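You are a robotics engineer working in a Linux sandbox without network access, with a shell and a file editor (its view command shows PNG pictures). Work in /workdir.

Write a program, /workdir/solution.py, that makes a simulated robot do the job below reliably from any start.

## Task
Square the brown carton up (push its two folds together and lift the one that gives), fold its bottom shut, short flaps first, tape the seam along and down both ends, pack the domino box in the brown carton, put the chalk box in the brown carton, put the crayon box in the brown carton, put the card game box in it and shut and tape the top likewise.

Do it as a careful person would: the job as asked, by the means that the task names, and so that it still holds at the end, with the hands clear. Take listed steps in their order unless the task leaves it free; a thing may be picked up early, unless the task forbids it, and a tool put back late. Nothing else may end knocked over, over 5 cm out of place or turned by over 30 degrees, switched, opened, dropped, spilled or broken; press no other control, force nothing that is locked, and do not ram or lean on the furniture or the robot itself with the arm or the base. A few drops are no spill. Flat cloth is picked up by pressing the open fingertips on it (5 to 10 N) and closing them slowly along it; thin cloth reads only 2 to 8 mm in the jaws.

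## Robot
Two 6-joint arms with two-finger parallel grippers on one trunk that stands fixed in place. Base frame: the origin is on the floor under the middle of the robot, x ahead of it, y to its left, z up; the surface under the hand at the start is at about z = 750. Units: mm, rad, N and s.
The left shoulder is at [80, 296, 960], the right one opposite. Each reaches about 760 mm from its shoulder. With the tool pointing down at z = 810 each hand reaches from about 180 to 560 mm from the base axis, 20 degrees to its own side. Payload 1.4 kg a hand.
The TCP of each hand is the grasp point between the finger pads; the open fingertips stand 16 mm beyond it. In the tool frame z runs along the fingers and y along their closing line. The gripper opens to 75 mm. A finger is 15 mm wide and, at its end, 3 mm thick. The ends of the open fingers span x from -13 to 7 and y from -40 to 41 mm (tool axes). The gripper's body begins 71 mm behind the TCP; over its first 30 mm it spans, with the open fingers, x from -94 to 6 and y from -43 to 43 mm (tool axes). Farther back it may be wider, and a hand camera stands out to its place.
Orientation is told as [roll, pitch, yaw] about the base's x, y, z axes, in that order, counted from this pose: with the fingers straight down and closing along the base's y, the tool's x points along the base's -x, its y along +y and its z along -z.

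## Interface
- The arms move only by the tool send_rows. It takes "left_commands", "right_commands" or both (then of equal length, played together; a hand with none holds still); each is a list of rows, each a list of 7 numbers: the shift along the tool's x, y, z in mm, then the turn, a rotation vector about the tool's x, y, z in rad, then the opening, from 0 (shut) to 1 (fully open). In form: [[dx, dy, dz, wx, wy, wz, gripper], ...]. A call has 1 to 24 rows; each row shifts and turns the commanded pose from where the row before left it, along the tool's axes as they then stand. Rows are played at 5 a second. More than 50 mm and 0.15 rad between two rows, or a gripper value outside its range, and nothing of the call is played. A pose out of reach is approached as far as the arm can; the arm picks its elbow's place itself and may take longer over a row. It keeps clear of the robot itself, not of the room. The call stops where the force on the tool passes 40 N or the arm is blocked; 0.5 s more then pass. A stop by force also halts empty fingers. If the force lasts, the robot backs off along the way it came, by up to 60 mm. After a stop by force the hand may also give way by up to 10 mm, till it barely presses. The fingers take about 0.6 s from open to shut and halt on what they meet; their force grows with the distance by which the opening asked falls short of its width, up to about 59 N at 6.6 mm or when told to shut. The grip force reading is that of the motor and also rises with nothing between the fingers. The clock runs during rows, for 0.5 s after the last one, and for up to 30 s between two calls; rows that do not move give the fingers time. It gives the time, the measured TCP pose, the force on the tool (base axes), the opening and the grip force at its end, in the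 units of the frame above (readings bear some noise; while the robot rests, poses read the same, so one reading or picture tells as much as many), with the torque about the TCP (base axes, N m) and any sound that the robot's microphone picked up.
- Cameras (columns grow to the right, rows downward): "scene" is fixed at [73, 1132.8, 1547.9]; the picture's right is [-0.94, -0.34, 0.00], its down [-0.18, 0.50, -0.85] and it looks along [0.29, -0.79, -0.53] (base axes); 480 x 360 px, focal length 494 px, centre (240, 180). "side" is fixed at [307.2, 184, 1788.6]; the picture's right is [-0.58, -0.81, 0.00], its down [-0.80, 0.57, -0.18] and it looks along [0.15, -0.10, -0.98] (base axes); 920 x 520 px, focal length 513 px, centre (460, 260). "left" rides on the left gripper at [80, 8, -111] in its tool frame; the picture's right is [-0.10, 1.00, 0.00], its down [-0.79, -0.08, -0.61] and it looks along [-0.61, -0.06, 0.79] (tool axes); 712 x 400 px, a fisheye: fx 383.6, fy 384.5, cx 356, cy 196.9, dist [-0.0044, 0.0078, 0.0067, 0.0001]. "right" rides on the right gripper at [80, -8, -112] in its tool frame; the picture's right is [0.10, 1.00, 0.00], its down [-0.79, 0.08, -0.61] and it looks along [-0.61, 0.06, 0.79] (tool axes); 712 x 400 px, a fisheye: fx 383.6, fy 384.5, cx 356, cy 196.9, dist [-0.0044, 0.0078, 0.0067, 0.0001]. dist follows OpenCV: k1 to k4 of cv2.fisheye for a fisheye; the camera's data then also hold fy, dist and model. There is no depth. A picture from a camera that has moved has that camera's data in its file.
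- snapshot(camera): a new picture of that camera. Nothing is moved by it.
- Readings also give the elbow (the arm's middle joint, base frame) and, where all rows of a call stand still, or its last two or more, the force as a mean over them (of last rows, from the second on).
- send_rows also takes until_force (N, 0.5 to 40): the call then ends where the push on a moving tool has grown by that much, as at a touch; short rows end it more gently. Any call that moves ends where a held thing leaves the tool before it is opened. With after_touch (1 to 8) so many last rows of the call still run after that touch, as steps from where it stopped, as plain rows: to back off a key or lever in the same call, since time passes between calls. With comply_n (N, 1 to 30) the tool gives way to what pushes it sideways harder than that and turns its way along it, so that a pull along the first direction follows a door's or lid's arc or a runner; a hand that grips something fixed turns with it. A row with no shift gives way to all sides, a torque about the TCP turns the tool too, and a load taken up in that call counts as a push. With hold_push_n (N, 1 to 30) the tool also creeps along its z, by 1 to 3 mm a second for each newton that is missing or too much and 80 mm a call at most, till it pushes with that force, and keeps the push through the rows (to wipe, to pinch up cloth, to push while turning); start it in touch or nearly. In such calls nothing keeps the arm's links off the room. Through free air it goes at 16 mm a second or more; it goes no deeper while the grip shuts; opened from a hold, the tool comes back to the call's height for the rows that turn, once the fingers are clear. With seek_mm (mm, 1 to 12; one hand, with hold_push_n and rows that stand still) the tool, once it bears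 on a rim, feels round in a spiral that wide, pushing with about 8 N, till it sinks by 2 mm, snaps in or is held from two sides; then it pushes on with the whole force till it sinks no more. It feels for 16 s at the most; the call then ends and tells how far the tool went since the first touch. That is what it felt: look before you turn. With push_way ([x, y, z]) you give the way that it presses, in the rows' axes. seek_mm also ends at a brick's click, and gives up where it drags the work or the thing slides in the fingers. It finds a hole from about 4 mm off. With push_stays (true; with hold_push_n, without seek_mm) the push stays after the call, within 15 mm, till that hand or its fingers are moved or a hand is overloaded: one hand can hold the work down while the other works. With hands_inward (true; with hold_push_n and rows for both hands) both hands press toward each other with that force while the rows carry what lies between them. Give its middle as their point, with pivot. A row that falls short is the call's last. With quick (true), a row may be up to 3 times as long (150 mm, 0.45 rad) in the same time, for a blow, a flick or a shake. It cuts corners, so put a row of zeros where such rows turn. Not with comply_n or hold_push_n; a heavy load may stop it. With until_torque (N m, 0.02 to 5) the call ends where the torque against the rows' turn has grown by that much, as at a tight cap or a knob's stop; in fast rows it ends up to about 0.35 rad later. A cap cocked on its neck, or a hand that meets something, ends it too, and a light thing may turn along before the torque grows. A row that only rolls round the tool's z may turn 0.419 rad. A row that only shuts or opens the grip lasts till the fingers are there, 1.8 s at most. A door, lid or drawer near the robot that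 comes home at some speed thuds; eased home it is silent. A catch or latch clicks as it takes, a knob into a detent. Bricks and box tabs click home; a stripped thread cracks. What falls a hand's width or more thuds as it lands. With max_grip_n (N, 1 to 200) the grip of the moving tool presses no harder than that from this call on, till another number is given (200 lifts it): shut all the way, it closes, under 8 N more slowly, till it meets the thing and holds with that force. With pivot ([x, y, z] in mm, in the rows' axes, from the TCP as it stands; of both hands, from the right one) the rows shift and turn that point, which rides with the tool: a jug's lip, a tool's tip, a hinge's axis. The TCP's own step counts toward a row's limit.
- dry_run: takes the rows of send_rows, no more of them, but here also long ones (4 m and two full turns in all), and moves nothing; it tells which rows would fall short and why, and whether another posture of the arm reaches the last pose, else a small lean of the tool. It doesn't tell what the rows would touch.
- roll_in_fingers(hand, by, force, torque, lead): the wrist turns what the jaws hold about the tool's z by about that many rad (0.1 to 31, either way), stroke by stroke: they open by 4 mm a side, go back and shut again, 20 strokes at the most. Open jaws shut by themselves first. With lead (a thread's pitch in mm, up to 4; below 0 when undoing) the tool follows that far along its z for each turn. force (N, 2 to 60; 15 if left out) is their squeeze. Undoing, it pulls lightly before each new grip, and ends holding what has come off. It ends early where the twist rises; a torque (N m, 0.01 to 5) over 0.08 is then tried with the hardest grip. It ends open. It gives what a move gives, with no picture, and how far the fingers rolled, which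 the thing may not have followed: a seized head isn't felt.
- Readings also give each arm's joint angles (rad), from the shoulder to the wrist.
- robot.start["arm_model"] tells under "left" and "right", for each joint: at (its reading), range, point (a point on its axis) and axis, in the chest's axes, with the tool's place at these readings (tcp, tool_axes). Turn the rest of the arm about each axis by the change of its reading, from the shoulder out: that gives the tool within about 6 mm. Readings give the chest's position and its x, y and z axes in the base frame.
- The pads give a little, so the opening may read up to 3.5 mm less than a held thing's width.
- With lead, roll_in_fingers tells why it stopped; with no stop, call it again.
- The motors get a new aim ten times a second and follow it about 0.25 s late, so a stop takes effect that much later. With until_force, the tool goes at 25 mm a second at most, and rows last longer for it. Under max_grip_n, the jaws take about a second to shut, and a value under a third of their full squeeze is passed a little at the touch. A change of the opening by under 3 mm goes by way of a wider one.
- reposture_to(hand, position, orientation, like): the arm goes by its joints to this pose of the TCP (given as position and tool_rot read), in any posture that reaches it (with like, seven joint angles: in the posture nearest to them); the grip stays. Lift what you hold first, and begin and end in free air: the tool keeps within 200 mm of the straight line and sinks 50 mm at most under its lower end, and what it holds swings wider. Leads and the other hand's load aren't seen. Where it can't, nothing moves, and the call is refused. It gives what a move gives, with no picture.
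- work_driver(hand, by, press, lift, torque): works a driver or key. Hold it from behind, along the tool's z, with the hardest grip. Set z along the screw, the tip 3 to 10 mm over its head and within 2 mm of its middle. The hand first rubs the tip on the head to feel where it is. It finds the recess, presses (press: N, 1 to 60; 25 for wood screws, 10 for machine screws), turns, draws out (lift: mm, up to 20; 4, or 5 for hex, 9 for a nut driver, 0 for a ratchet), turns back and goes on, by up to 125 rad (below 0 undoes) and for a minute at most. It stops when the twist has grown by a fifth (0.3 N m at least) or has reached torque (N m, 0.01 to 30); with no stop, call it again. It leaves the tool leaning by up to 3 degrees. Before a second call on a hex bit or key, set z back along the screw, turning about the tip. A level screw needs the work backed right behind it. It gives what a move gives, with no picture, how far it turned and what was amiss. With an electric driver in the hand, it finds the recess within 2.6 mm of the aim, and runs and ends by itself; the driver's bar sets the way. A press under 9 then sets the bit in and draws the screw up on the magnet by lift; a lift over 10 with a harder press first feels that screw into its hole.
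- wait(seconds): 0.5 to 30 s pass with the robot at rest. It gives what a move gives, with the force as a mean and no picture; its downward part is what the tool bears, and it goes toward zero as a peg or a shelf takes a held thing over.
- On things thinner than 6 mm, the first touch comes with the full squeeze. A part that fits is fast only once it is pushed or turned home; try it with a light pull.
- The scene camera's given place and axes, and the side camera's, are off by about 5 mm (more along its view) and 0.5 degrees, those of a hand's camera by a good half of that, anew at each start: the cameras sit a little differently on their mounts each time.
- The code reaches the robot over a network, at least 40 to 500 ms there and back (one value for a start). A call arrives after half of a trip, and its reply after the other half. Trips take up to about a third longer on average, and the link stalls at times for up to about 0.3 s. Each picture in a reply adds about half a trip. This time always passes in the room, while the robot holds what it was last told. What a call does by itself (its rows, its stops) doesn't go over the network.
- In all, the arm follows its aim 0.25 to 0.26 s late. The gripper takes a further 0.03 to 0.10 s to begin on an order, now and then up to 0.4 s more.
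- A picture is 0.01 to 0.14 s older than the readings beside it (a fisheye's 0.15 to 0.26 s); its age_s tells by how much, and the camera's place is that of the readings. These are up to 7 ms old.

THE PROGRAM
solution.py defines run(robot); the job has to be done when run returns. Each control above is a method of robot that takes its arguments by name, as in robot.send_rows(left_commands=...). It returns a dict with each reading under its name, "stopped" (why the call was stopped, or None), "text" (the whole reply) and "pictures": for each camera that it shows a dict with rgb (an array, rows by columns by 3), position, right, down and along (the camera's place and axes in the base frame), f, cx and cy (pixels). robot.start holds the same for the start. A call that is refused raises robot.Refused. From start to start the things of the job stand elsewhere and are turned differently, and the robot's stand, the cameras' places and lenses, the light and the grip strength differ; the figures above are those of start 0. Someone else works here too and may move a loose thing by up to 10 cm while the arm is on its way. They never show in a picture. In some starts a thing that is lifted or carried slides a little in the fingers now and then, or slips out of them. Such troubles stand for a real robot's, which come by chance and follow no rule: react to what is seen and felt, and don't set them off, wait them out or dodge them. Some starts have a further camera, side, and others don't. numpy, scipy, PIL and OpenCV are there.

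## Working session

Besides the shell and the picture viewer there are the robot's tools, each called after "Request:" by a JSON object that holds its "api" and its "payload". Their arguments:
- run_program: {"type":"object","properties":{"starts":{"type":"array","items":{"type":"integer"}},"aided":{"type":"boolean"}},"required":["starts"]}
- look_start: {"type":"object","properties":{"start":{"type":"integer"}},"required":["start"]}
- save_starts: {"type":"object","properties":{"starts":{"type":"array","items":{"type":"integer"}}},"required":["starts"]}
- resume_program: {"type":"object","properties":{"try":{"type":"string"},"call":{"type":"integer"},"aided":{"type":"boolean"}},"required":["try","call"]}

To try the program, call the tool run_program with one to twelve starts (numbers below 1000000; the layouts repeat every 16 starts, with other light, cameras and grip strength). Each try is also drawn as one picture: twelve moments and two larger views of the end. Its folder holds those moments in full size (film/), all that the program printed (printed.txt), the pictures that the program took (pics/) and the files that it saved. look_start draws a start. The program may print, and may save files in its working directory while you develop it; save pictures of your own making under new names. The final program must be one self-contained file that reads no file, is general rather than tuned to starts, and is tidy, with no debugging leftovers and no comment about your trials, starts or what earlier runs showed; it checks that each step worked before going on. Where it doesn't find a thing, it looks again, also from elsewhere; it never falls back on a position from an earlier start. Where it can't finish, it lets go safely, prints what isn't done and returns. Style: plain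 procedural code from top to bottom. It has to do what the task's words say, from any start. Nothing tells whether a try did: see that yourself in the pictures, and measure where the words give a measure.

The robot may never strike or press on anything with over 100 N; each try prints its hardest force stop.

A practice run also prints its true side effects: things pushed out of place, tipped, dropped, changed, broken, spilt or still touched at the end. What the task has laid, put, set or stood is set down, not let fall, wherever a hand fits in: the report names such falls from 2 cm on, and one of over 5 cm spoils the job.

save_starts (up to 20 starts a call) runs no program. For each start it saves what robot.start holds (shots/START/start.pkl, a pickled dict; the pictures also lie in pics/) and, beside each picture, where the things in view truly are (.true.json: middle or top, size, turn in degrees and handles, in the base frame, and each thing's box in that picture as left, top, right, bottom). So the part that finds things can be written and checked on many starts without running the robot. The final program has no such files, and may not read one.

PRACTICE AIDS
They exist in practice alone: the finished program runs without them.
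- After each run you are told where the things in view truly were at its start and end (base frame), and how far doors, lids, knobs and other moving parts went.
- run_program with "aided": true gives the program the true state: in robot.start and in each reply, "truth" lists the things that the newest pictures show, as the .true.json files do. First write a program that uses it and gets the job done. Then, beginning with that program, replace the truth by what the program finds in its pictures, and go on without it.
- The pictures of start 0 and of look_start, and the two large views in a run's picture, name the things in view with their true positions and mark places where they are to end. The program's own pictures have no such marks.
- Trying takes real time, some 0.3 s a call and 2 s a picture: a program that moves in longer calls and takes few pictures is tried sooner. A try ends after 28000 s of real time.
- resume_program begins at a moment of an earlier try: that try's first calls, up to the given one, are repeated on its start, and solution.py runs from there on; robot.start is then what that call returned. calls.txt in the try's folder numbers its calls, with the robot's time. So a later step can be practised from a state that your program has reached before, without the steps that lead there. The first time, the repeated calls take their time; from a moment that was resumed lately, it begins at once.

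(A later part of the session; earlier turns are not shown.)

Request:
{"api": "run_program", "payload": {"starts": [99,101,104,108,109,110,111,103,107,105], "aided": true}}

```text
start 99: the program ran to its end; ended at 1047 s after 626 calls; force stops 0; side effects: none; picture: runs/058_start99/film.png
truly, at the start (base frame, mm): brown carton middle [440.0, 80.0, 761.0], turned -90.0 degrees; domino box middle [585.0, 321.0, 777.0], turned -88.0 degrees; brown carton inside top [395.0, 80.0, 832.0], turned -90.0 degrees; chalk box middle [302.0, -210.0, 774.0], turned -137.0 degrees; crayon box middle [411.0, 298.0, 773.0], turned -72.0 degrees; card game box middle [509.0, -221.0, 771.0], turned -80.0 degrees; brown carton back bottom flap middle [354.0, -60.0, 770.0], turned to 0.0 degrees (shut 90.0, open 0.0); brown carton left bottom flap middle [358.0, 110.0, 767.0], turned to 0.0 degrees (shut 90.0, open 0.0); brown carton back wall middle [440.0, -60.0, 770.0], turned to 178.0 degrees (shut 90.0, open 0.0); brown carton front bottom flap middle [354.0, 80.0, 761.0], turned to 0.0 degrees (shut 90.0, open 0.0); brown carton left wall middle [440.0, 110.0, 767.0], turned to 2.0 degrees (shut 90.0, open 0.0); black work board middle [440.0, 10.0, 754.0], turned -90.0 degrees; brown carton back top flap middle [526.0, -60.0, 770.0], turned to 0.0 degrees (shut 90.0, open 0.0); base tier left door middle [395.0, 485.0, 871.0], turned to 0.0 degrees (shut 0.0, open 150.0); brown carton left top flap middle [522.0, 110.0, 767.0], turned to 0.0 degrees (shut 90.0, open 0.0); base tier front snap bead middle [504.0, 489.0, 967.0], slid to 0.0 (shut 0.0, open 4.0)
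truly, at the end (base frame, mm): brown carton middle [442.0, 88.0, 811.0], turned -28.0 degrees; brown carton left top flap middle [350.0, 56.0, 858.0], turned to 89.8 degrees (shut 90.0, open 0.0); brown carton left wall middle [319.0, 73.0, 811.0], turned to 89.6 degrees (shut 90.0, open 0.0); brown carton back top flap middle [392.0, -7.0, 862.0], turned to 90.1 degrees (shut 90.0, open 0.0); brown carton front top flap middle [425.0, 57.0, 862.0], turned to 90.0 degrees (shut 90.0, open 0.0); brown carton back wall middle [375.0, -39.0, 811.0], turned to 90.4 degrees (shut 90.0, open 0.0); brown carton right top flap middle [467.0, -6.0, 858.0], turned to 89.8 degrees (shut 90.0, open 0.0); brown carton right wall middle [498.0, -23.0, 811.0], turned to 89.6 degrees (shut 90.0, open 0.0); black work board middle [440.0, 10.0, 754.0], turned -90.0 degrees; red tape gun middle [451.0, -352.0, 788.0], turned 2.0 degrees; base tier left door middle [395.0, 485.0, 871.0], turned to 0.0 degrees (shut 0.0, open 150.0); base tier front snap bead middle [504.0, 489.0, 967.0], slid to 0.0 (shut 0.0, open 4.0)
truly, parts that move: brown carton back bottom flap turns from 90 (shut) to 0 (open) degrees: 0 at the start, -0.1 to 90.3 on the way, 89.8 at the end; brown carton left bottom flap turns from 90 (shut) to 0 (open) degrees: 0 at the start, 0 to 138.8 on the way, 89.8 at the end; brown carton back wall turns from 90 (shut) to 0 (open) degrees: 178 at the start, 45 to 178 on the way, 90.4 at the end; brown carton front bottom flap turns from 90 (shut) to 0 (open) degrees: 0 at the start, 0 to 90.4 on the way, 90 at the end; brown carton left wall turns from 90 (shut) to 0 (open) degrees: 2 at the start, 2 to 135 on the way, 89.6 at the end; brown carton back top flap turns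 from 90 (shut) to 0 (open) degrees: 0 at the start, -2 to 90.4 on the way, 90.1 at the end; base tier left door turns from 0 (shut) to 150 (open) degrees: 0 at the start, 0 to 0 on the way, 0 at the end; brown carton left top flap turns from 90 (shut) to 0 (open) degrees: 0 at the start, 0 to 138.1 on the way, 89.8 at the end
All steps are done.
t 1045.0 cpu 58 MB 302 C 408 25 811 top 0.00 0.00 1.00 az 152 th 90 b ? ? ? ? t 90 90 90 90

start 101: the program ran to its end; ended at 943 s after 606 calls; force stops 0; side effects: none; picture: runs/058_start101/film.png
truly, at the start (base frame, mm): brown carton middle [390.0, 80.0, 761.0], turned -90.0 degrees; domino box middle [474.0, 288.0, 777.0], turned 108.0 degrees; brown carton inside top [345.0, 80.0, 832.0], turned -90.0 degrees; chalk box middle [397.0, -232.0, 774.0], turned 91.0 degrees; crayon box middle [268.0, 286.0, 773.0], turned 16.0 degrees; card game box middle [501.0, -226.0, 771.0], turned 34.0 degrees; brown carton back bottom flap middle [304.0, -60.0, 770.0], turned to 0.0 degrees (shut 90.0, open 0.0); brown carton left bottom flap middle [308.0, 110.0, 767.0], turned to 0.0 degrees (shut 90.0, open 0.0); brown carton right bottom flap middle [308.0, -90.0, 763.0], turned to -0.0 degrees (shut 90.0, open 0.0); brown carton left wall middle [390.0, 110.0, 767.0], turned to 2.0 degrees (shut 90.0, open 0.0); brown carton back wall middle [390.0, -60.0, 770.0], turned to 178.0 degrees (shut 90.0, open 0.0); brown carton front bottom flap middle [304.0, 80.0, 761.0], turned to 0.0 degrees (shut 90.0, open 0.0); brown carton right wall middle [390.0, -90.0, 763.0], turned to 2.0 degrees (shut 90.0, open 0.0); brown carton left top flap middle [472.0, 110.0, 767.0], turned to 0.0 degrees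 (shut 90.0, open 0.0); black work board middle [390.0, 10.0, 754.0], turned -90.0 degrees; base tier left door middle [356.0, 481.0, 871.0], turned to 0.0 degrees (shut 0.0, open 150.0)
truly, at the end (base frame, mm): brown carton middle [435.0, 71.0, 811.0], turned -30.0 degrees; brown carton left top flap middle [343.0, 41.0, 858.0], turned to 90.0 degrees (shut 90.0, open 0.0); brown carton back top flap middle [383.0, -23.0, 862.0], turned to 90.2 degrees (shut 90.0, open 0.0); brown carton left wall middle [312.0, 59.0, 811.0], turned to 89.3 degrees (shut 90.0, open 0.0); brown carton back wall middle [365.0, -54.0, 811.0], turned to 90.7 degrees (shut 90.0, open 0.0); brown carton front top flap middle [417.0, 40.0, 862.0], turned to 90.3 degrees (shut 90.0, open 0.0); brown carton right top flap middle [458.0, -24.0, 858.0], turned to 90.0 degrees (shut 90.0, open 0.0); brown carton right wall middle [489.0, -42.0, 811.0], turned to 89.3 degrees (shut 90.0, open 0.0); black work board middle [390.0, 10.0, 754.0], turned -90.0 degrees; red tape gun middle [402.0, -351.0, 788.0], turned 0.0 degrees; base tier left door middle [356.0, 481.0, 871.0], turned to 0.0 degrees (shut 0.0, open 150.0)
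truly, parts that move: brown carton back bottom flap turns from 90 (shut) to 0 (open) degrees: 0 at the start, 0 to 90.3 on the way, 90 at the end; brown carton left bottom flap turns from 90 (shut) to 0 (open) degrees: 0 at the start, 0 to 141.7 on the way, 89.7 at the end; brown carton right bottom flap turns from 90 (shut) to 0 (open) degrees: -0 at the start, -0 to 142.6 on the way, 89.7 at the end; brown carton left wall turns from 90 (shut) to 0 (open) degrees: 2 at the start, 2 to 135 on the way, 89.3 at the end; brown carton back wall turns from 90 (shut) to 0 (open) degrees: 178 at the start, 45 to 178 on the way, 90.7 at the end; brown carton front bottom flap turns from 90 (shut) to 0 (open) degrees: 0 at the start, 0 to 90.4 on the way, 90 at the end; brown carton right wall turns from 90 (shut) to 0 (open) degrees: 2 at the start, 2 to 135 on the way, 89.3 at the end; brown carton left top flap turns from 90 (shut) to 0 (open) degrees: 0 at the start, 0 to 140 on the way, 90 at the end
All steps are done.
t 941.5 cpu 54 MB 300 C 400 9 811 top -0.00 -0.00 1.00 az 150 th 89 b ? ? ? ? t 90 90 90 90

start 104: the program ran to its end; ended at 1102 s after 591 calls; force stops 0; side effects: none; picture: runs/058_start104/film.png
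truly, at the start (base frame, mm): domino box middle [477.0, 357.0, 777.0], turned -47.0 degrees; brown carton inside top [345.0, 80.0, 832.0], turned -90.0 degrees; chalk box middle [300.0, -225.0, 774.0], turned 2.0 degrees; crayon box middle [249.0, 251.0, 773.0], turned -47.0 degrees; card game box middle [537.0, -224.0, 771.0], turned -66.0 degrees; brown carton back bottom flap middle [304.0, -60.0, 770.0], turned to 0.0 degrees (shut 90.0, open 0.0); brown carton right bottom flap middle [308.0, -90.0, 763.0], turned to -0.0 degrees (shut 90.0, open 0.0); brown carton left wall middle [390.0, 110.0, 767.0], turned to 2.0 degrees (shut 90.0, open 0.0); brown carton left bottom flap middle [308.0, 110.0, 767.0], turned to 0.0 degrees (shut 90.0, open 0.0); brown carton back wall middle [390.0, -60.0, 770.0], turned to 178.0 degrees (shut 90.0, open 0.0); brown carton front bottom flap middle [304.0, 80.0, 761.0], turned to 0.0 degrees (shut 90.0, open 0.0); brown carton right wall middle [390.0, -90.0, 763.0], turned to 2.0 degrees (shut 90.0, open 0.0); brown carton left top flap middle [472.0, 110.0, 767.0], turned to 0.0 degrees (shut 90.0, open 0.0); black work board middle [390.0, 10.0, 754.0], turned -90.0 degrees; brown carton front top flap middle [476.0, 80.0, 761.0], turned to 0.0 degrees (shut 90.0, open 0.0); brown carton back top flap middle [476.0, -60.0, 770.0], turned to 0.0 degrees (shut 90.0, open 0.0)
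truly, at the end (base frame, mm): brown carton middle [436.0, 71.0, 811.0], turned -29.0 degrees; brown carton left top flap middle [344.0, 41.0, 858.0], turned to 90.0 degrees (shut 90.0, open 0.0); brown carton back top flap middle [385.0, -24.0, 862.0], turned to 90.1 degrees (shut 90.0, open 0.0); brown carton left wall middle [313.0, 58.0, 811.0], turned to 89.2 degrees (shut 90.0, open 0.0); brown carton front top flap middle [419.0, 40.0, 862.0], turned to 90.3 degrees (shut 90.0, open 0.0); brown carton back wall middle [367.0, -55.0, 811.0], turned to 90.8 degrees (shut 90.0, open 0.0); brown carton right top flap middle [459.0, -25.0, 858.0], turned to 90.0 degrees (shut 90.0, open 0.0); black work board middle [390.0, 10.0, 754.0], turned -90.0 degrees; brown carton right wall middle [490.0, -42.0, 811.0], turned to 89.2 degrees (shut 90.0, open 0.0); red tape gun middle [394.0, -349.0, 788.0], turned 1.0 degrees; base tier left door middle [342.0, 490.0, 871.0], turned to 0.0 degrees (shut 0.0, open 150.0)
truly, parts that move: brown carton back bottom flap turns from 90 (shut) to 0 (open) degrees: 0 at the start, -1.3 to 90.3 on the way, 90 at the end; brown carton right bottom flap turns from 90 (shut) to 0 (open) degrees: -0 at the start, -0 to 142.1 on the way, 89.7 at the end; brown carton left wall turns from 90 (shut) to 0 (open) degrees: 2 at the start, 2 to 135 on the way, 89.2 at the end; brown carton left bottom flap turns from 90 (shut) to 0 (open) degrees: 0 at the start, 0 to 146.2 on the way, 89.7 at the end; brown carton back wall turns from 90 (shut) to 0 (open) degrees: 178 at the start, 45 to 178 on the way, 90.8 at the end; brown carton front bottom flap turns from 90 (shut) to 0 (open) degrees: 0 at the start, 0 to 90.4 on the way, 90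 at the end; brown carton right wall turns from 90 (shut) to 0 (open) degrees: 2 at the start, 2 to 135 on the way, 89.2 at the end; brown carton left top flap turns from 90 (shut) to 0 (open) degrees: 0 at the start, -0.5 to 140.8 on the way, 90 at the end
All steps are done.
t 1099.2 cpu 51 MB 301 C 402 8 811 top 0.00 0.00 1.00 az 151 th 89 b ? ? ? ? t 90 90 90 90

start 108: the program ran to its end; ended at 897 s after 613 calls; force stops 0; side effects: none; picture: runs/058_start108/film.png
truly, at the start (base frame, mm): domino box middle [459.0, 255.0, 777.0], turned -44.0 degrees; brown carton inside top [345.0, -20.0, 832.0], turned -90.0 degrees; chalk box middle [249.0, -311.0, 774.0], turned 36.0 degrees; crayon box middle [334.0, 135.0, 773.0], turned -38.0 degrees; card game box middle [435.0, -325.0, 771.0], turned 5.0 degrees; brown carton back bottom flap middle [304.0, -160.0, 770.0], turned to 0.0 degrees (shut 90.0, open 0.0); brown carton left bottom flap middle [308.0, 10.0, 767.0], turned to 0.0 degrees (shut 90.0, open 0.0); brown carton back wall middle [390.0, -160.0, 770.0], turned to 178.0 degrees (shut 90.0, open 0.0); brown carton right wall middle [390.0, -190.0, 763.0], turned to 2.0 degrees (shut 90.0, open 0.0); brown carton front bottom flap middle [304.0, -20.0, 761.0], turned to 0.0 degrees (shut 90.0, open 0.0); black work board middle [390.0, -90.0, 754.0], turned -90.0 degrees; brown carton left wall middle [390.0, 10.0, 767.0], turned to 2.0 degrees (shut 90.0, open 0.0); brown carton back top flap middle [476.0, -160.0, 770.0], turned to 0.0 degrees (shut 90.0, open 0.0); brown carton front top flap middle [476.0, -20.0, 761.0], turned to 0.0 degrees (shut 90.0, open 0.0); brown carton left top flap middle [472.0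, 10.0, 767.0], turned to 0.0 degrees (shut 90.0, open 0.0); base tier left door middle [336.0, 387.0, 871.0], turned to 0.0 degrees (shut 0.0, open 150.0)
truly, at the end (base frame, mm): brown carton middle [435.0, 53.0, 811.0], turned -29.0 degrees; brown carton left top flap middle [343.0, 22.0, 858.0], turned to 90.0 degrees (shut 90.0, open 0.0); brown carton back top flap middle [383.0, -42.0, 862.0], turned to 90.2 degrees (shut 90.0, open 0.0); brown carton left wall middle [311.0, 39.0, 811.0], turned to 89.7 degrees (shut 90.0, open 0.0); brown carton back wall middle [366.0, -73.0, 811.0], turned to 90.3 degrees (shut 90.0, open 0.0); brown carton front top flap middle [418.0, 21.0, 862.0], turned to 90.3 degrees (shut 90.0, open 0.0); brown carton right top flap middle [458.0, -42.0, 858.0], turned to 90.0 degrees (shut 90.0, open 0.0); base tier left door middle [336.0, 387.0, 871.0], turned to 0.0 degrees (shut 0.0, open 150.0); base tier front snap bead middle [445.0, 389.0, 967.0], slid to 0.0 (shut 0.0, open 4.0); black work board middle [390.0, -90.0, 754.0], turned -90.0 degrees; brown carton right wall middle [490.0, -60.0, 811.0], turned to 89.7 degrees (shut 90.0, open 0.0); base tier door frame middle [445.0, 387.0, 846.0], turned to 90.0 degrees (shut 0.0, open 90.0); red tape gun middle [399.0, -450.0, 788.0], turned 1.0 degrees
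truly, parts that move: brown carton back bottom flap turns from 90 (shut) to 0 (open) degrees: 0 at the start, -0.7 to 90.3 on the way, 90 at the end; brown carton left bottom flap turns from 90 (shut) to 0 (open) degrees: 0 at the start, 0 to 144.6 on the way, 89.7 at the end; brown carton back wall turns from 90 (shut) to 0 (open) degrees: 178 at the start, 45 to 178 on the way, 90.3 at the end; brown carton right wall turns from 90 (shut) to 0 (open) degrees: 2 at the start, 2 to 135 on the way, 89.7 at the end; brown carton front bottom flap turns from 90 (shut) to 0 (open) degrees: 0 at the start, 0 to 90.4 on the way, 90 at the end; brown carton left wall turns from 90 (shut) to 0 (open) degrees: 2 at the start, 2 to 135 on the way, 89.7 at the end; brown carton back top flap turns from 90 (shut) to 0 (open) degrees: 0 at the start, -2.6 to 90.3 on the way, 90.2 at the end; brown carton front top flap turns from 90 (shut) to 0 (open) degrees: 0 at the start, 0 to 90.3 on the way, 90.3 at the end
All steps are done.
t 896.5 cpu 59 MB 299 C 401 -10 811 top -0.00 -0.00 1.00 az 151 th 90 b ? ? ? ? t 90 90 90 90

start 109: the program ran to its end; ended at 1103 s after 612 calls; force stops 0; side effects: none; picture: runs/058_start109/film.png
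truly, at the start (base frame, mm): domino box middle [472.0, 263.0, 777.0], turned -18.0 degrees; brown carton inside top [345.0, 30.0, 832.0], turned -90.0 degrees; chalk box middle [388.0, -270.0, 774.0], turned -113.0 degrees; crayon box middle [324.0, 309.0, 773.0], turned -149.0 degrees; card game box middle [510.0, -277.0, 771.0], turned 163.0 degrees; brown carton back bottom flap middle [304.0, -110.0, 770.0], turned to 0.0 degrees (shut 90.0, open 0.0); brown carton back wall middle [390.0, -110.0, 770.0], turned to 178.0 degrees (shut 90.0, open 0.0); brown carton right bottom flap middle [308.0, -140.0, 763.0], turned to -0.0 degrees (shut 90.0, open 0.0); brown carton right wall middle [390.0, -140.0, 763.0], turned to 2.0 degrees (shut 90.0, open 0.0); black work board middle [390.0, -40.0, 754.0], turned -90.0 degrees; brown carton left bottom flap middle [308.0, 60.0, 767.0], turned to 0.0 degrees (shut 90.0, open 0.0); brown carton front bottom flap middle [304.0, 30.0, 761.0], turned to 0.0 degrees (shut 90.0, open 0.0); brown carton back top flap middle [476.0, -110.0, 770.0], turned to 0.0 degrees (shut 90.0, open 0.0); brown carton left wall middle [390.0, 60.0, 767.0], turned to 2.0 degrees (shut 90.0, open 0.0); brown carton right top flap middle [472.0, -140.0, 763.0], turned to -0.0 degrees (shut 90.0, open 0.0); brown carton front top flap middle [476.0, 30.0, 761.0], turned to 0.0 degrees (shut 90.0, open 0.0)
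truly, at the end (base frame, mm): brown carton middle [442.0, 85.0, 811.0], turned -29.0 degrees; brown carton left top flap middle [350.0, 54.0, 858.0], turned to 89.8 degrees (shut 90.0, open 0.0); brown carton left wall middle [319.0, 71.0, 811.0], turned to 89.2 degrees (shut 90.0, open 0.0); brown carton back top flap middle [391.0, -10.0, 862.0], turned to 90.1 degrees (shut 90.0, open 0.0); brown carton front top flap middle [425.0, 54.0, 862.0], turned to 90.1 degrees (shut 90.0, open 0.0); brown carton back wall middle [374.0, -41.0, 811.0], turned to 90.8 degrees (shut 90.0, open 0.0); brown carton right top flap middle [466.0, -11.0, 858.0], turned to 89.8 degrees (shut 90.0, open 0.0); black work board middle [390.0, -40.0, 754.0], turned -90.0 degrees; base tier left door middle [344.0, 438.0, 871.0], turned to 0.0 degrees (shut 0.0, open 150.0); base tier front snap bead middle [453.0, 439.0, 967.0], slid to 0.0 (shut 0.0, open 4.0); brown carton right wall middle [497.0, -28.0, 811.0], turned to 89.2 degrees (shut 90.0, open 0.0); red tape gun middle [397.0, -400.0, 788.0], turned 1.0 degrees; base tier door frame middle [453.0, 437.0, 846.0], turned to 90.0 degrees (shut 0.0, open 90.0)
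truly, parts that move: brown carton back bottom flap turns from 90 (shut) to 0 (open) degrees: 0 at the start, 0 to 90.3 on the way, 90 at the end; brown carton back wall turns from 90 (shut) to 0 (open) degrees: 178 at the start, 45 to 178 on the way, 90.8 at the end; brown carton right bottom flap turns from 90 (shut) to 0 (open) degrees: -0 at the start, -0 to 140.8 on the way, 89.7 at the end; brown carton right wall turns from 90 (shut) to 0 (open) degrees: 2 at the start, 2 to 135 on the way, 89.2 at the end; brown carton left bottom flap turns from 90 (shut) to 0 (open) degrees: 0 at the start, 0 to 143 on the way, 89.7 at the end; brown carton front bottom flap turns from 90 (shut) to 0 (open) degrees: 0 at the start, 0 to 90.4 on the way, 90 at the end; brown carton back top flap turns from 90 (shut) to 0 (open) degrees: 0 at the start, -2.3 to 90.4 on the way, 90.1 at the end; brown carton left wall turns from 90 (shut) to 0 (open) degrees: 2 at the start, 2 to 135 on the way, 89.2 at the end
All steps are done.
t 1101.0 cpu 56 MB 299 C 408 22 811 top 0.00 0.00 1.00 az 151 th 89 b ? ? ? ? t 90 90 90 90

start 110: the program ran to its end; ended at 955 s after 614 calls; force stops 0; side effects: none; picture: runs/058_start110/film.png
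truly, at the start (base frame, mm): brown carton middle [390.0, 30.0, 761.0], turned -90.0 degrees; domino box middle [502.0, 206.0, 777.0], turned 116.0 degrees; brown carton inside top [345.0, 30.0, 832.0], turned -90.0 degrees; chalk box middle [300.0, -275.0, 774.0], turned 2.0 degrees; crayon box middle [313.0, 296.0, 773.0], turned -127.0 degrees; card game box middle [499.0, -278.0, 771.0], turned -105.0 degrees; brown carton left bottom flap middle [308.0, 60.0, 767.0], turned to 0.0 degrees (shut 90.0, open 0.0); brown carton left wall middle [390.0, 60.0, 767.0], turned to 2.0 degrees (shut 90.0, open 0.0); brown carton back bottom flap middle [304.0, -110.0, 770.0], turned to 0.0 degrees (shut 90.0, open 0.0); brown carton front bottom flap middle [304.0, 30.0, 761.0], turned to 0.0 degrees (shut 90.0, open 0.0); brown carton right bottom flap middle [308.0, -140.0, 763.0], turned to -0.0 degrees (shut 90.0, open 0.0); base tier left door middle [368.0, 434.0, 871.0], turned to 0.0 degrees (shut 0.0, open 150.0); brown carton left top flap middle [472.0, 60.0, 767.0], turned to 0.0 degrees (shut 90.0, open 0.0); base tier front snap bead middle [477.0, 439.0, 967.0], slid to 0.0 (shut 0.0, open 4.0); brown carton back wall middle [390.0, -110.0, 770.0], turned to 178.0 degrees (shut 90.0, open 0.0); brown carton right wall middle [390.0, -140.0, 763.0], turned to 2.0 degrees (shut 90.0, open 0.0)
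truly, at the end (base frame, mm): brown carton middle [440.0, 92.0, 811.0], turned -29.0 degrees; brown carton left top flap middle [349.0, 60.0, 858.0], turned to 90.0 degrees (shut 90.0, open 0.0); brown carton left wall middle [317.0, 77.0, 811.0], turned to 89.0 degrees (shut 90.0, open 0.0); brown carton front top flap middle [423.0, 60.0, 862.0], turned to 90.3 degrees (shut 90.0, open 0.0); brown carton back top flap middle [390.0, -4.0, 862.0], turned to 90.1 degrees (shut 90.0, open 0.0); brown carton back wall middle [373.0, -36.0, 811.0], turned to 91.0 degrees (shut 90.0, open 0.0); brown carton right top flap middle [464.0, -4.0, 858.0], turned to 90.0 degrees (shut 90.0, open 0.0); black work board middle [390.0, -40.0, 754.0], turned -90.0 degrees; base tier left door middle [368.0, 434.0, 871.0], turned to 0.0 degrees (shut 0.0, open 150.0); brown carton right wall middle [496.0, -21.0, 811.0], turned to 89.0 degrees (shut 90.0, open 0.0); base tier front snap bead middle [477.0, 439.0, 967.0], slid to 0.0 (shut 0.0, open 4.0); red tape gun middle [395.0, -398.0, 788.0], turned 0.0 degrees; base tier door frame middle [477.0, 437.0, 846.0], turned to 90.0 degrees (shut 0.0, open 90.0)
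truly, parts that move: brown carton left bottom flap turns from 90 (shut) to 0 (open) degrees: 0 at the start, 0 to 142.4 on the way, 89.7 at the end; brown carton left wall turns from 90 (shut) to 0 (open) degrees: 2 at the start, 2 to 135 on the way, 89 at the end; brown carton back bottom flap turns from 90 (shut) to 0 (open) degrees: 0 at the start, 0 to 90.3 on the way, 90 at the end; brown carton front bottom flap turns from 90 (shut) to 0 (open) degrees: 0 at the start, 0 to 90.3 on the way, 90 at the end; brown carton right bottom flap turns from 90 (shut) to 0 (open) degrees: -0 at the start, -0 to 143.3 on the way, 89.7 at the end; base tier left door turns from 0 (shut) to 150 (open) degrees: 0 at the start, 0 to 0 on the way, 0 at the end; brown carton left top flap turns from 90 (shut) to 0 (open) degrees: 0 at the start, -0.6 to 140.8 on the way, 90 at the end; base tier front snap bead slides from 0 (shut) to 4 (open) mm: 0 at the start, 0 to 0 on the way, 0 at the end
All steps are done.
t 953.7 cpu 54 MB 301 C 407 28 811 top -0.00 -0.00 1.00 az 151 th 89 b ? ? ? ? t 90 90 90 90

start 111: the program ran to its end; ended at 897 s after 632 calls; force stops 0; side effects: none; picture: runs/058_start111/film.png
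truly, at the start (base frame, mm): brown carton middle [390.0, 30.0, 761.0], turned -90.0 degrees; domino box middle [478.0, 226.0, 777.0], turned -77.0 degrees; brown carton inside top [345.0, 30.0, 832.0], turned -90.0 degrees; chalk box middle [213.0, -34.0, 774.0], turned -99.0 degrees; crayon box middle [359.0, 306.0, 773.0], turned 55.0 degrees; card game box middle [435.0, -275.0, 771.0], turned 5.0 degrees; brown carton back bottom flap middle [304.0, -110.0, 770.0], turned to 0.0 degrees (shut 90.0, open 0.0); brown carton right bottom flap middle [308.0, -140.0, 763.0], turned to -0.0 degrees (shut 90.0, open 0.0); brown carton left bottom flap middle [308.0, 60.0, 767.0], turned to 0.0 degrees (shut 90.0, open 0.0); brown carton front bottom flap middle [304.0, 30.0, 761.0], turned to 0.0 degrees (shut 90.0, open 0.0); base tier left door middle [336.0, 437.0, 871.0], turned to 0.0 degrees (shut 0.0, open 150.0); brown carton left wall middle [390.0, 60.0, 767.0], turned to 2.0 degrees (shut 90.0, open 0.0); base tier front snap bead middle [445.0, 439.0, 967.0], slid to 0.0 (shut 0.0, open 4.0); brown carton back wall middle [390.0, -110.0, 770.0], turned to 178.0 degrees (shut 90.0, open 0.0); black work board middle [390.0, -40.0, 754.0], turned -90.0 degrees; brown carton right wall middle [390.0, -140.0, 763.0], turned to 2.0 degrees (shut 90.0, open 0.0)
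truly, at the end (base frame, mm): brown carton middle [441.0, 91.0, 811.0], turned -28.0 degrees; brown carton left top flap middle [349.0, 59.0, 858.0], turned to 89.8 degrees (shut 90.0, open 0.0); brown carton left wall middle [318.0, 76.0, 811.0], turned to 89.3 degrees (shut 90.0, open 0.0); brown carton back top flap middle [391.0, -5.0, 862.0], turned to 90.1 degrees (shut 90.0, open 0.0); brown carton front top flap middle [424.0, 60.0, 862.0], turned to 90.1 degrees (shut 90.0, open 0.0); brown carton back wall middle [374.0, -36.0, 811.0], turned to 90.7 degrees (shut 90.0, open 0.0); brown carton right top flap middle [465.0, -4.0, 858.0], turned to 89.8 degrees (shut 90.0, open 0.0); black work board middle [390.0, -40.0, 754.0], turned -90.0 degrees; base tier left door middle [336.0, 437.0, 871.0], turned to 0.0 degrees (shut 0.0, open 150.0); base tier front snap bead middle [445.0, 439.0, 967.0], slid to 0.0 (shut 0.0, open 4.0); brown carton right wall middle [497.0, -21.0, 811.0], turned to 89.3 degrees (shut 90.0, open 0.0); base tier door frame middle [445.0, 437.0, 846.0], turned to 90.0 degrees (shut 0.0, open 90.0); red tape gun middle [403.0, -403.0, 788.0], turned 0.0 degrees
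truly, parts that move: brown carton back bottom flap turns from 90 (shut) to 0 (open) degrees: 0 at the start, -0.9 to 90.3 on the way, 90 at the end; brown carton right bottom flap turns from 90 (shut) to 0 (open) degrees: -0 at the start, -0 to 146.2 on the way, 89.7 at the end; brown carton left bottom flap turns from 90 (shut) to 0 (open) degrees: 0 at the start, 0 to 140.6 on the way, 89.7 at the end; brown carton front bottom flap turns from 90 (shut) to 0 (open) degrees: 0 at the start, 0 to 90.4 on the way, 90 at the end; base tier left door turns from 0 (shut) to 150 (open) degrees: 0 at the start, 0 to 0 on the way, 0 at the end; brown carton left wall turns from 90 (shut) to 0 (open) degrees: 2 at the start, 2 to 135 on the way, 89.3 at the end; base tier front snap bead slides from 0 (shut) to 4 (open) mm: 0 at the start, 0 to 0 on the way, 0 at the end; brown carton back wall turns from 90 (shut) to 0 (open) degrees: 178 at the start, 45 to 178 on the way, 90.7 at the end
All steps are done.
t 896.1 cpu 56 MB 300 C 407 28 811 top -0.00 -0.00 1.00 az 152 th 89 b ? ? ? ? t 90 90 90 90

start 103: the program ran to its end; ended at 419 s after 337 calls; force stops 0; side effects: none; picture: runs/058_start103/film.png
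truly, at the start (base frame, mm): brown carton middle [331.0, 82.0, 761.0], turned -96.0 degrees; domino box middle [533.0, 178.0, 777.0], turned 82.0 degrees; brown carton inside top [287.0, 86.0, 832.0], turned -96.0 degrees; chalk box middle [288.0, -311.0, 774.0], turned -109.0 degrees; crayon box middle [433.0, 246.0, 773.0], turned 30.0 degrees; card game box middle [495.0, -323.0, 771.0], turned -69.0 degrees; base tier left snap bead middle [212.0, 588.0, 967.0], slid to 0.0 (shut 0.0, open 4.0); base tier left side panel middle [210.0, 588.0, 872.0], turned to 90.0 degrees (shut 0.0, open 90.0); base tier left door middle [336.0, 387.0, 871.0], turned to 0.0 degrees (shut 0.0, open 150.0); base tier front snap bead middle [445.0, 389.0, 967.0], slid to 0.0 (shut 0.0, open 4.0); brown carton back bottom flap middle [230.0, -48.0, 770.0], turned to 0.0 degrees (shut 90.0, open 0.0); brown carton back wall middle [316.0, -57.0, 770.0], turned to 178.0 degrees (shut 90.0, open 0.0); base tier door frame middle [445.0, 387.0, 846.0], turned to 90.0 degrees (shut 0.0, open 90.0); brown carton back top flap middle [402.0, -67.0, 770.0], turned to 0.0 degrees (shut 90.0, open 0.0); black work board middle [390.0, -90.0, 754.0], turned -90.0 degrees; brown carton front bottom flap middle [245.0, 91.0, 761.0], turned to 0.0 degrees (shut 90.0, open 0.0)
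truly, at the end (base frame, mm): brown carton middle [382.0, -37.0, 761.0], turned -89.0 degrees; domino box middle [533.0, 178.0, 777.0], turned 82.0 degrees; brown carton inside top [337.0, -38.0, 832.0], turned -89.0 degrees; chalk box middle [280.0, -335.0, 774.0], turned 1.0 degrees; crayon box middle [442.0, 275.0, 773.0], turned 0.0 degrees; card game box middle [544.0, -354.0, 771.0], turned -75.0 degrees; brown carton back bottom flap middle [297.0, -178.0, 769.0], turned to 0.2 degrees (shut 90.0, open 0.0); base tier left door middle [336.0, 387.0, 871.0], turned to 0.0 degrees (shut 0.0, open 150.0); brown carton front bottom flap middle [295.0, -38.0, 761.0], turned to 0.1 degrees (shut 90.0, open 0.0); brown carton back wall middle [383.0, -177.0, 770.0], turned to 178.0 degrees (shut 90.0, open 0.0); brown carton left bottom flap middle [299.0, -8.0, 767.0], turned to 0.1 degrees (shut 90.0, open 0.0); base tier front snap bead middle [445.0, 389.0, 967.0], slid to 0.0 (shut 0.0, open 4.0); black work board middle [390.0, -90.0, 754.0], turned -90.0 degrees; brown carton left wall middle [381.0, -7.0, 767.0], turned to 2.0 degrees (shut 90.0, open 0.0); brown carton back top flap middle [469.0, -176.0, 769.0], turned to 0.2 degrees (shut 90.0, open 0.0); base tier door frame middle [445.0, 387.0, 846.0], turned to 90.0 degrees (shut 0.0, open 90.0)
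truly, parts that move: base tier left snap bead slides from 0 (shut) to 4 (open) mm: 0 at the start, 0 to 0 on the way, 0 at the end; base tier left side panel turns from 0 (shut) to 90 (open) degrees: 90 at the start, 90 to 90 on the way, 90 at the end; base tier left door turns from 0 (shut) to 150 (open) degrees: 0 at the start, 0 to 0 on the way, 0 at the end; base tier front snap bead slides from 0 (shut) to 4 (open) mm: 0 at the start, 0 to 0 on the way, 0 at the end; brown carton back bottom flap turns from 90 (shut) to 0 (open) degrees: 0 at the start, 0 to 0.2 on the way, 0.2 at the end; brown carton back wall turns from 90 (shut) to 0 (open) degrees: 178 at the start, 178 to 178 on the way, 178 at the end; base tier door frame turns from 0 (shut) to 90 (open) degrees: 90 at the start, 90 to 90 on the way, 90 at the end; brown carton back top flap turns from 90 (shut) to 0 (open) degrees: 0 at the start, 0 to 0.2 on the way, 0.2 at the end
Gave up (the carton does not stay square). Not done: square the carton up; stand it bottom up; fold the bottom shut; tape the bottom; turn the carton upright; pack the domino box; pack the chalk box; pack the crayon box; pack the card game box; fold the top shut; tape the top; put the tape gun back; end
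t 419.1 cpu 49 MB 298 C 382 -107 766 top 1.00 0.01 0.00 az 91 th 2 b 0 ? 0 0 t ? ? ? 0

start 107: the program ran to its end; ended at 939 s after 613 calls; force stops 0; side effects: none; picture: runs/058_start107/film.png
truly, at the start (base frame, mm): brown carton middle [490.0, 130.0, 761.0], turned -90.0 degrees; domino box middle [580.0, 341.0, 777.0], turned 95.0 degrees; brown carton inside top [445.0, 130.0, 832.0], turned -90.0 degrees; chalk box middle [337.0, 72.0, 774.0], turned -93.0 degrees; crayon box middle [380.0, 378.0, 773.0], turned -120.0 degrees; card game box middle [652.0, -99.0, 771.0], turned -81.0 degrees; brown carton back bottom flap middle [404.0, -10.0, 770.0], turned to 0.0 degrees (shut 90.0, open 0.0); brown carton front bottom flap middle [404.0, 130.0, 761.0], turned to 0.0 degrees (shut 90.0, open 0.0); base tier left door middle [437.0, 527.0, 871.0], turned to 0.0 degrees (shut 0.0, open 150.0); brown carton left bottom flap middle [408.0, 160.0, 767.0], turned to 0.0 degrees (shut 90.0, open 0.0); brown carton back wall middle [490.0, -10.0, 770.0], turned to 178.0 degrees (shut 90.0, open 0.0); black work board middle [490.0, 60.0, 754.0], turned -90.0 degrees; brown carton left wall middle [490.0, 160.0, 767.0], turned to 2.0 degrees (shut 90.0, open 0.0); base tier front snap bead middle [546.0, 530.0, 967.0], slid to 0.0 (shut 0.0, open 4.0); base tier door frame middle [546.0, 527.0, 846.0], turned to 90.0 degrees (shut 0.0, open 90.0); brown carton back top flap middle [576.0, -10.0, 770.0], turned to 0.0 degrees (shut 90.0, open 0.0)
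truly, at the end (base frame, mm): brown carton middle [449.0, 78.0, 811.0], turned -30.0 degrees; brown carton left top flap middle [357.0, 49.0, 858.0], turned to 89.9 degrees (shut 90.0, open 0.0); brown carton left wall middle [326.0, 66.0, 811.0], turned to 88.7 degrees (shut 90.0, open 0.0); brown carton back top flap middle [397.0, -17.0, 862.0], turned to 90.1 degrees (shut 90.0, open 0.0); brown carton front top flap middle [431.0, 47.0, 862.0], turned to 90.2 degrees (shut 90.0, open 0.0); brown carton back wall middle [380.0, -48.0, 811.0], turned to 91.3 degrees (shut 90.0, open 0.0); brown carton right top flap middle [471.0, -18.0, 858.0], turned to 89.9 degrees (shut 90.0, open 0.0); brown carton right wall middle [502.0, -36.0, 811.0], turned to 88.7 degrees (shut 90.0, open 0.0); black work board middle [490.0, 60.0, 754.0], turned -90.0 degrees; red tape gun middle [504.0, -299.0, 788.0], turned -1.0 degrees
truly, parts that move: brown carton back bottom flap turns from 90 (shut) to 0 (open) degrees: 0 at the start, -0.4 to 90.3 on the way, 90 at the end; brown carton front bottom flap turns from 90 (shut) to 0 (open) degrees: 0 at the start, 0 to 90.4 on the way, 90 at the end; base tier left door turns from 0 (shut) to 150 (open) degrees: 0 at the start, 0 to 0 on the way, 0 at the end; brown carton left bottom flap turns from 90 (shut) to 0 (open) degrees: 0 at the start, 0 to 143.4 on the way, 89.7 at the end; brown carton back wall turns from 90 (shut) to 0 (open) degrees: 178 at the start, 45 to 178 on the way, 91.3 at the end; brown carton left wall turns from 90 (shut) to 0 (open) degrees: 2 at the start, 2 to 135 on the way, 88.7 at the end; base tier front snap bead slides from 0 (shut) to 4 (open) mm: 0 at the start, 0 to 0 on the way, 0 at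 the end; base tier door frame turns from 0 (shut) to 90 (open) degrees: 90 at the start, 90 to 90 on the way, 90 at the end
All steps are done.
t 937.5 cpu 56 MB 299 C 414 15 811 top -0.00 0.00 1.00 az 150 th 89 b ? ? ? ? t 90 90 90 90

start 105: the program ran to its end; ended at 681 s after 522 calls; force stops 0; side effects: none; picture: runs/058_start105/film.png
truly, at the start (base frame, mm): domino box middle [513.0, 315.0, 777.0], turned -112.0 degrees; brown carton inside top [345.0, 80.0, 832.0], turned -90.0 degrees; chalk box middle [235.0, -83.0, 774.0], turned -96.0 degrees; crayon box middle [234.0, 249.0, 773.0], turned 110.0 degrees; card game box middle [515.0, -232.0, 771.0], turned 25.0 degrees; brown carton back bottom flap middle [304.0, -60.0, 770.0], turned to 0.0 degrees (shut 90.0, open 0.0); brown carton back wall middle [390.0, -60.0, 770.0], turned to 178.0 degrees (shut 90.0, open 0.0); brown carton left bottom flap middle [308.0, 110.0, 767.0], turned to 0.0 degrees (shut 90.0, open 0.0); brown carton front bottom flap middle [304.0, 80.0, 761.0], turned to 0.0 degrees (shut 90.0, open 0.0); black work board middle [390.0, 10.0, 754.0], turned -90.0 degrees; brown carton left wall middle [390.0, 110.0, 767.0], turned to 2.0 degrees (shut 90.0, open 0.0); brown carton back top flap middle [476.0, -60.0, 770.0], turned to 0.0 degrees (shut 90.0, open 0.0); brown carton left top flap middle [472.0, 110.0, 767.0], turned to 0.0 degrees (shut 90.0, open 0.0); base tier left door middle [358.0, 484.0, 871.0], turned to 0.0 degrees (shut 0.0, open 150.0); brown carton front top flap middle [476.0, 80.0, 761.0], turned to 0.0 degrees (shut 90.0, open 0.0); base tier front snap bead middle [467.0, 485.0, 967.0], slid to 0.0 (shut 0.0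, open 4.0)
truly, at the end (base frame, mm): brown carton middle [476.0, 17.0, 811.0], turned -91.0 degrees; domino box middle [405.0, 79.0, 784.0], turned 1.0 degrees; brown carton inside top [404.0, 18.0, 767.0], turned -91.0 degrees; chalk box middle [384.0, -44.0, 781.0], turned 178.0 degrees; crayon box middle [234.0, 249.0, 773.0], turned 110.0 degrees; card game box middle [546.0, -209.0, 771.0], turned 75.0 degrees; brown carton back top flap middle [332.0, 17.0, 898.0], turned to 0.2 degrees (shut 90.0, open 0.0); brown carton left top flap middle [406.0, 119.0, 894.0], turned to 0.0 degrees (shut 90.0, open 0.0); brown carton right top flap middle [402.0, -85.0, 894.0], turned to -0.7 degrees (shut 90.0, open 0.0); brown carton back wall middle [332.0, 17.0, 811.0], turned to 91.2 degrees (shut 90.0, open 0.0); brown carton left wall middle [406.0, 119.0, 811.0], turned to 88.8 degrees (shut 90.0, open 0.0); brown carton front top flap middle [475.0, 17.0, 898.0], turned to 0.9 degrees (shut 90.0, open 0.0); brown carton right wall middle [402.0, -85.0, 811.0], turned to 88.8 degrees (shut 90.0, open 0.0); brown carton left bottom flap middle [406.0, 83.0, 765.0], turned to 89.9 degrees (shut 90.0, open 0.0); brown carton back bottom flap middle [368.0, 16.0, 761.0], turned to 90.1 degrees (shut 90.0, open 0.0); brown carton right bottom flap middle [402.0, -49.0, 765.0], turned to 89.9 degrees (shut 90.0, open 0.0)
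truly, parts that move: brown carton back bottom flap turns from 90 (shut) to 0 (open) degrees: 0 at the start, -0.7 to 90.3 on the way, 90.1 at the end; brown carton back wall turns from 90 (shut) to 0 (open) degrees: 178 at the start, 45 to 178 on the way, 91.2 at the end; brown carton left bottom flap turns from 90 (shut) to 0 (open) degrees: 0 at the start, 0 to 143.6 on the way, 89.9 at the end; brown carton front bottom flap turns from 90 (shut) to 0 (open) degrees: 0 at the start, 0 to 90.4 on the way, 90.2 at the end; brown carton left wall turns from 90 (shut) to 0 (open) degrees: 2 at the start, 2 to 135 on the way, 88.8 at the end; brown carton back top flap turns from 90 (shut) to 0 (open) degrees: 0 at the start, -1.4 to 0.6 on the way, 0.2 at the end; brown carton left top flap turns from 90 (shut) to 0 (open) degrees: 0 at the start, 0 to 0 on the way, 0 at the end; base tier left door turns from 0 (shut) to 150 (open) degrees: 0 at the start, 0 to 0 on the way, 0 at the end
Gave up (the crayon box does not get into the carton). Not done: pack the crayon box; pack the card game box; fold the top shut; tape the top; put the tape gun back; end
t 681.5 cpu 51 MB 304 C 404 17 812 top -0.00 0.00 1.00 az 89 th 89 b 90 90 ? 90 t 0 -1 1 0
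```

```bash
cd /workdir; grep -c . runs/058_*/vis.txt | tr '\n' ' '; echo; grep FAIL runs/058_*/vis.txt | cut -c10-230
```

```text
runs/058_start101/vis.txt:60 runs/058_start103/vis.txt:46 runs/058_start104/vis.txt:58 runs/058_start105/vis.txt:63 runs/058_start107/vis.txt:61 runs/058_start108/vis.txt:60 runs/058_start109/vis.txt:60 runs/058_start110/vis.txt:60 runs/058_start111/vis.txt:64 runs/058_start99/vis.txt:62 
start103/vis.txt:10 c77 FAIL back_off Stopped('stopped in row 13 (right hand): the arm was blocked; the commanded pose is now the measured one') raise_corner:398<open_tube:401<attempt:27 None cpu0
start103/vis.txt:12 c101 FAIL back_off Stopped('stopped in row 13 (right hand): the arm was blocked; the commanded pose is now the measured one') raise_corner:398<open_tube:401<attempt:27 None cpu0
start103/vis.txt:14 c125 FAIL back_off Stopped('stopped in row 11 (right hand): the arm was blocked; the commanded pose is now the measured one') raise_corner:398<open_tube:401<attempt:27 None cpu0
start103/vis.txt:18 c163 FAIL chalk box find_box e 0.0 0.0 0.0  ((1.55),[(0.25),(0.09)]) cpu1
start103/vis.txt:21 c185 FAIL back_off Stopped('stopped in row 3 (right hand): the held thing left the tool; the commanded pose is now the measured one') grip_box:208<pick_box:223<move_box_clear:268<attempt:27 None cpu0
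start103/vis.txt:25 c227 FAIL back_off Stopped('stopped in row 12 (right hand): the arm was blocked; the commanded pose is now the measured one') raise_corner:398<open_tube:401<attempt:27 None cpu0
start103/vis.txt:27 c251 FAIL back_off Stopped('stopped in row 12 (right hand): the arm was blocked; the commanded pose is now the measured one') raise_corner:398<open_tube:401<attempt:27 None cpu0
start103/vis.txt:34 c322 FAIL back_off Stopped('stopped in row 12 (right hand): the arm was blocked; the commanded pose is now the measured one') raise_corner:398<open_tube:401<attempt:27 None cpu0
start103/vis.txt:35 c334 FAIL back_off Trouble('the carton does not stay square') square_up:464<run:989 None cpu0
start104/vis.txt:6 c36 FAIL back_off Stopped('stopped in row 8 (left hand): the held thing left the tool; the commanded pose is now the measured one') approach:123<set_box_down:233<move_box_clear:270<attempt:27 None cpu1
start105/vis.txt:36 c371 FAIL back_off Stopped('an arm fell short') push_box:171<pick_box:220<put_in_carton:911<attempt:27 None cpu0
start105/vis.txt:36 c377 FAIL back_off Stopped('an arm fell short') back_off:21<attempt:30 None cpu0
start105/vis.txt:41 c410 FAIL back_off Stopped('an arm fell short') push_box:171<pick_box:220<put_in_carton:911<attempt:27 None cpu0
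start105/vis.txt:41 c416 FAIL back_off Stopped('an arm fell short') back_off:21<attempt:30 None cpu0
start105/vis.txt:46 c449 FAIL back_off Stopped('an arm fell short') push_box:171<pick_box:220<put_in_carton:911<attempt:27 None cpu0
start105/vis.txt:46 c455 FAIL back_off Stopped('an arm fell short') back_off:21<attempt:30 None cpu0
start105/vis.txt:51 c488 FAIL back_off Stopped('an arm fell short') push_box:171<pick_box:220<put_in_carton:911<attempt:27 None cpu0
start105/vis.txt:51 c494 FAIL back_off Stopped('an arm fell short') back_off:21<attempt:30 None cpu0
start105/vis.txt:55 c519 FAIL back_off Trouble('the crayon box does not get into the carton') pack_box:952<run:989 None cpu0
start108/vis.txt:57 c613 FAIL gun e -4.7 11.5 4.6 ((0.66),(0.56)) cpu1
start109/vis.txt:57 c612 FAIL gun e -3.1 1.4 -10.5 ((0.71),(0.42)) cpu1
start110/vis.txt:57 c614 FAIL gun e -1.7 2.5 -11.9 ((0.84),(0.44)) cpu1
start111/vis.txt:9 c67 FAIL back_off Stopped('an arm fell short') approach:123<grip_box:190<pick_box:223<move_box_clear:268<attempt:27 None cpu0
```

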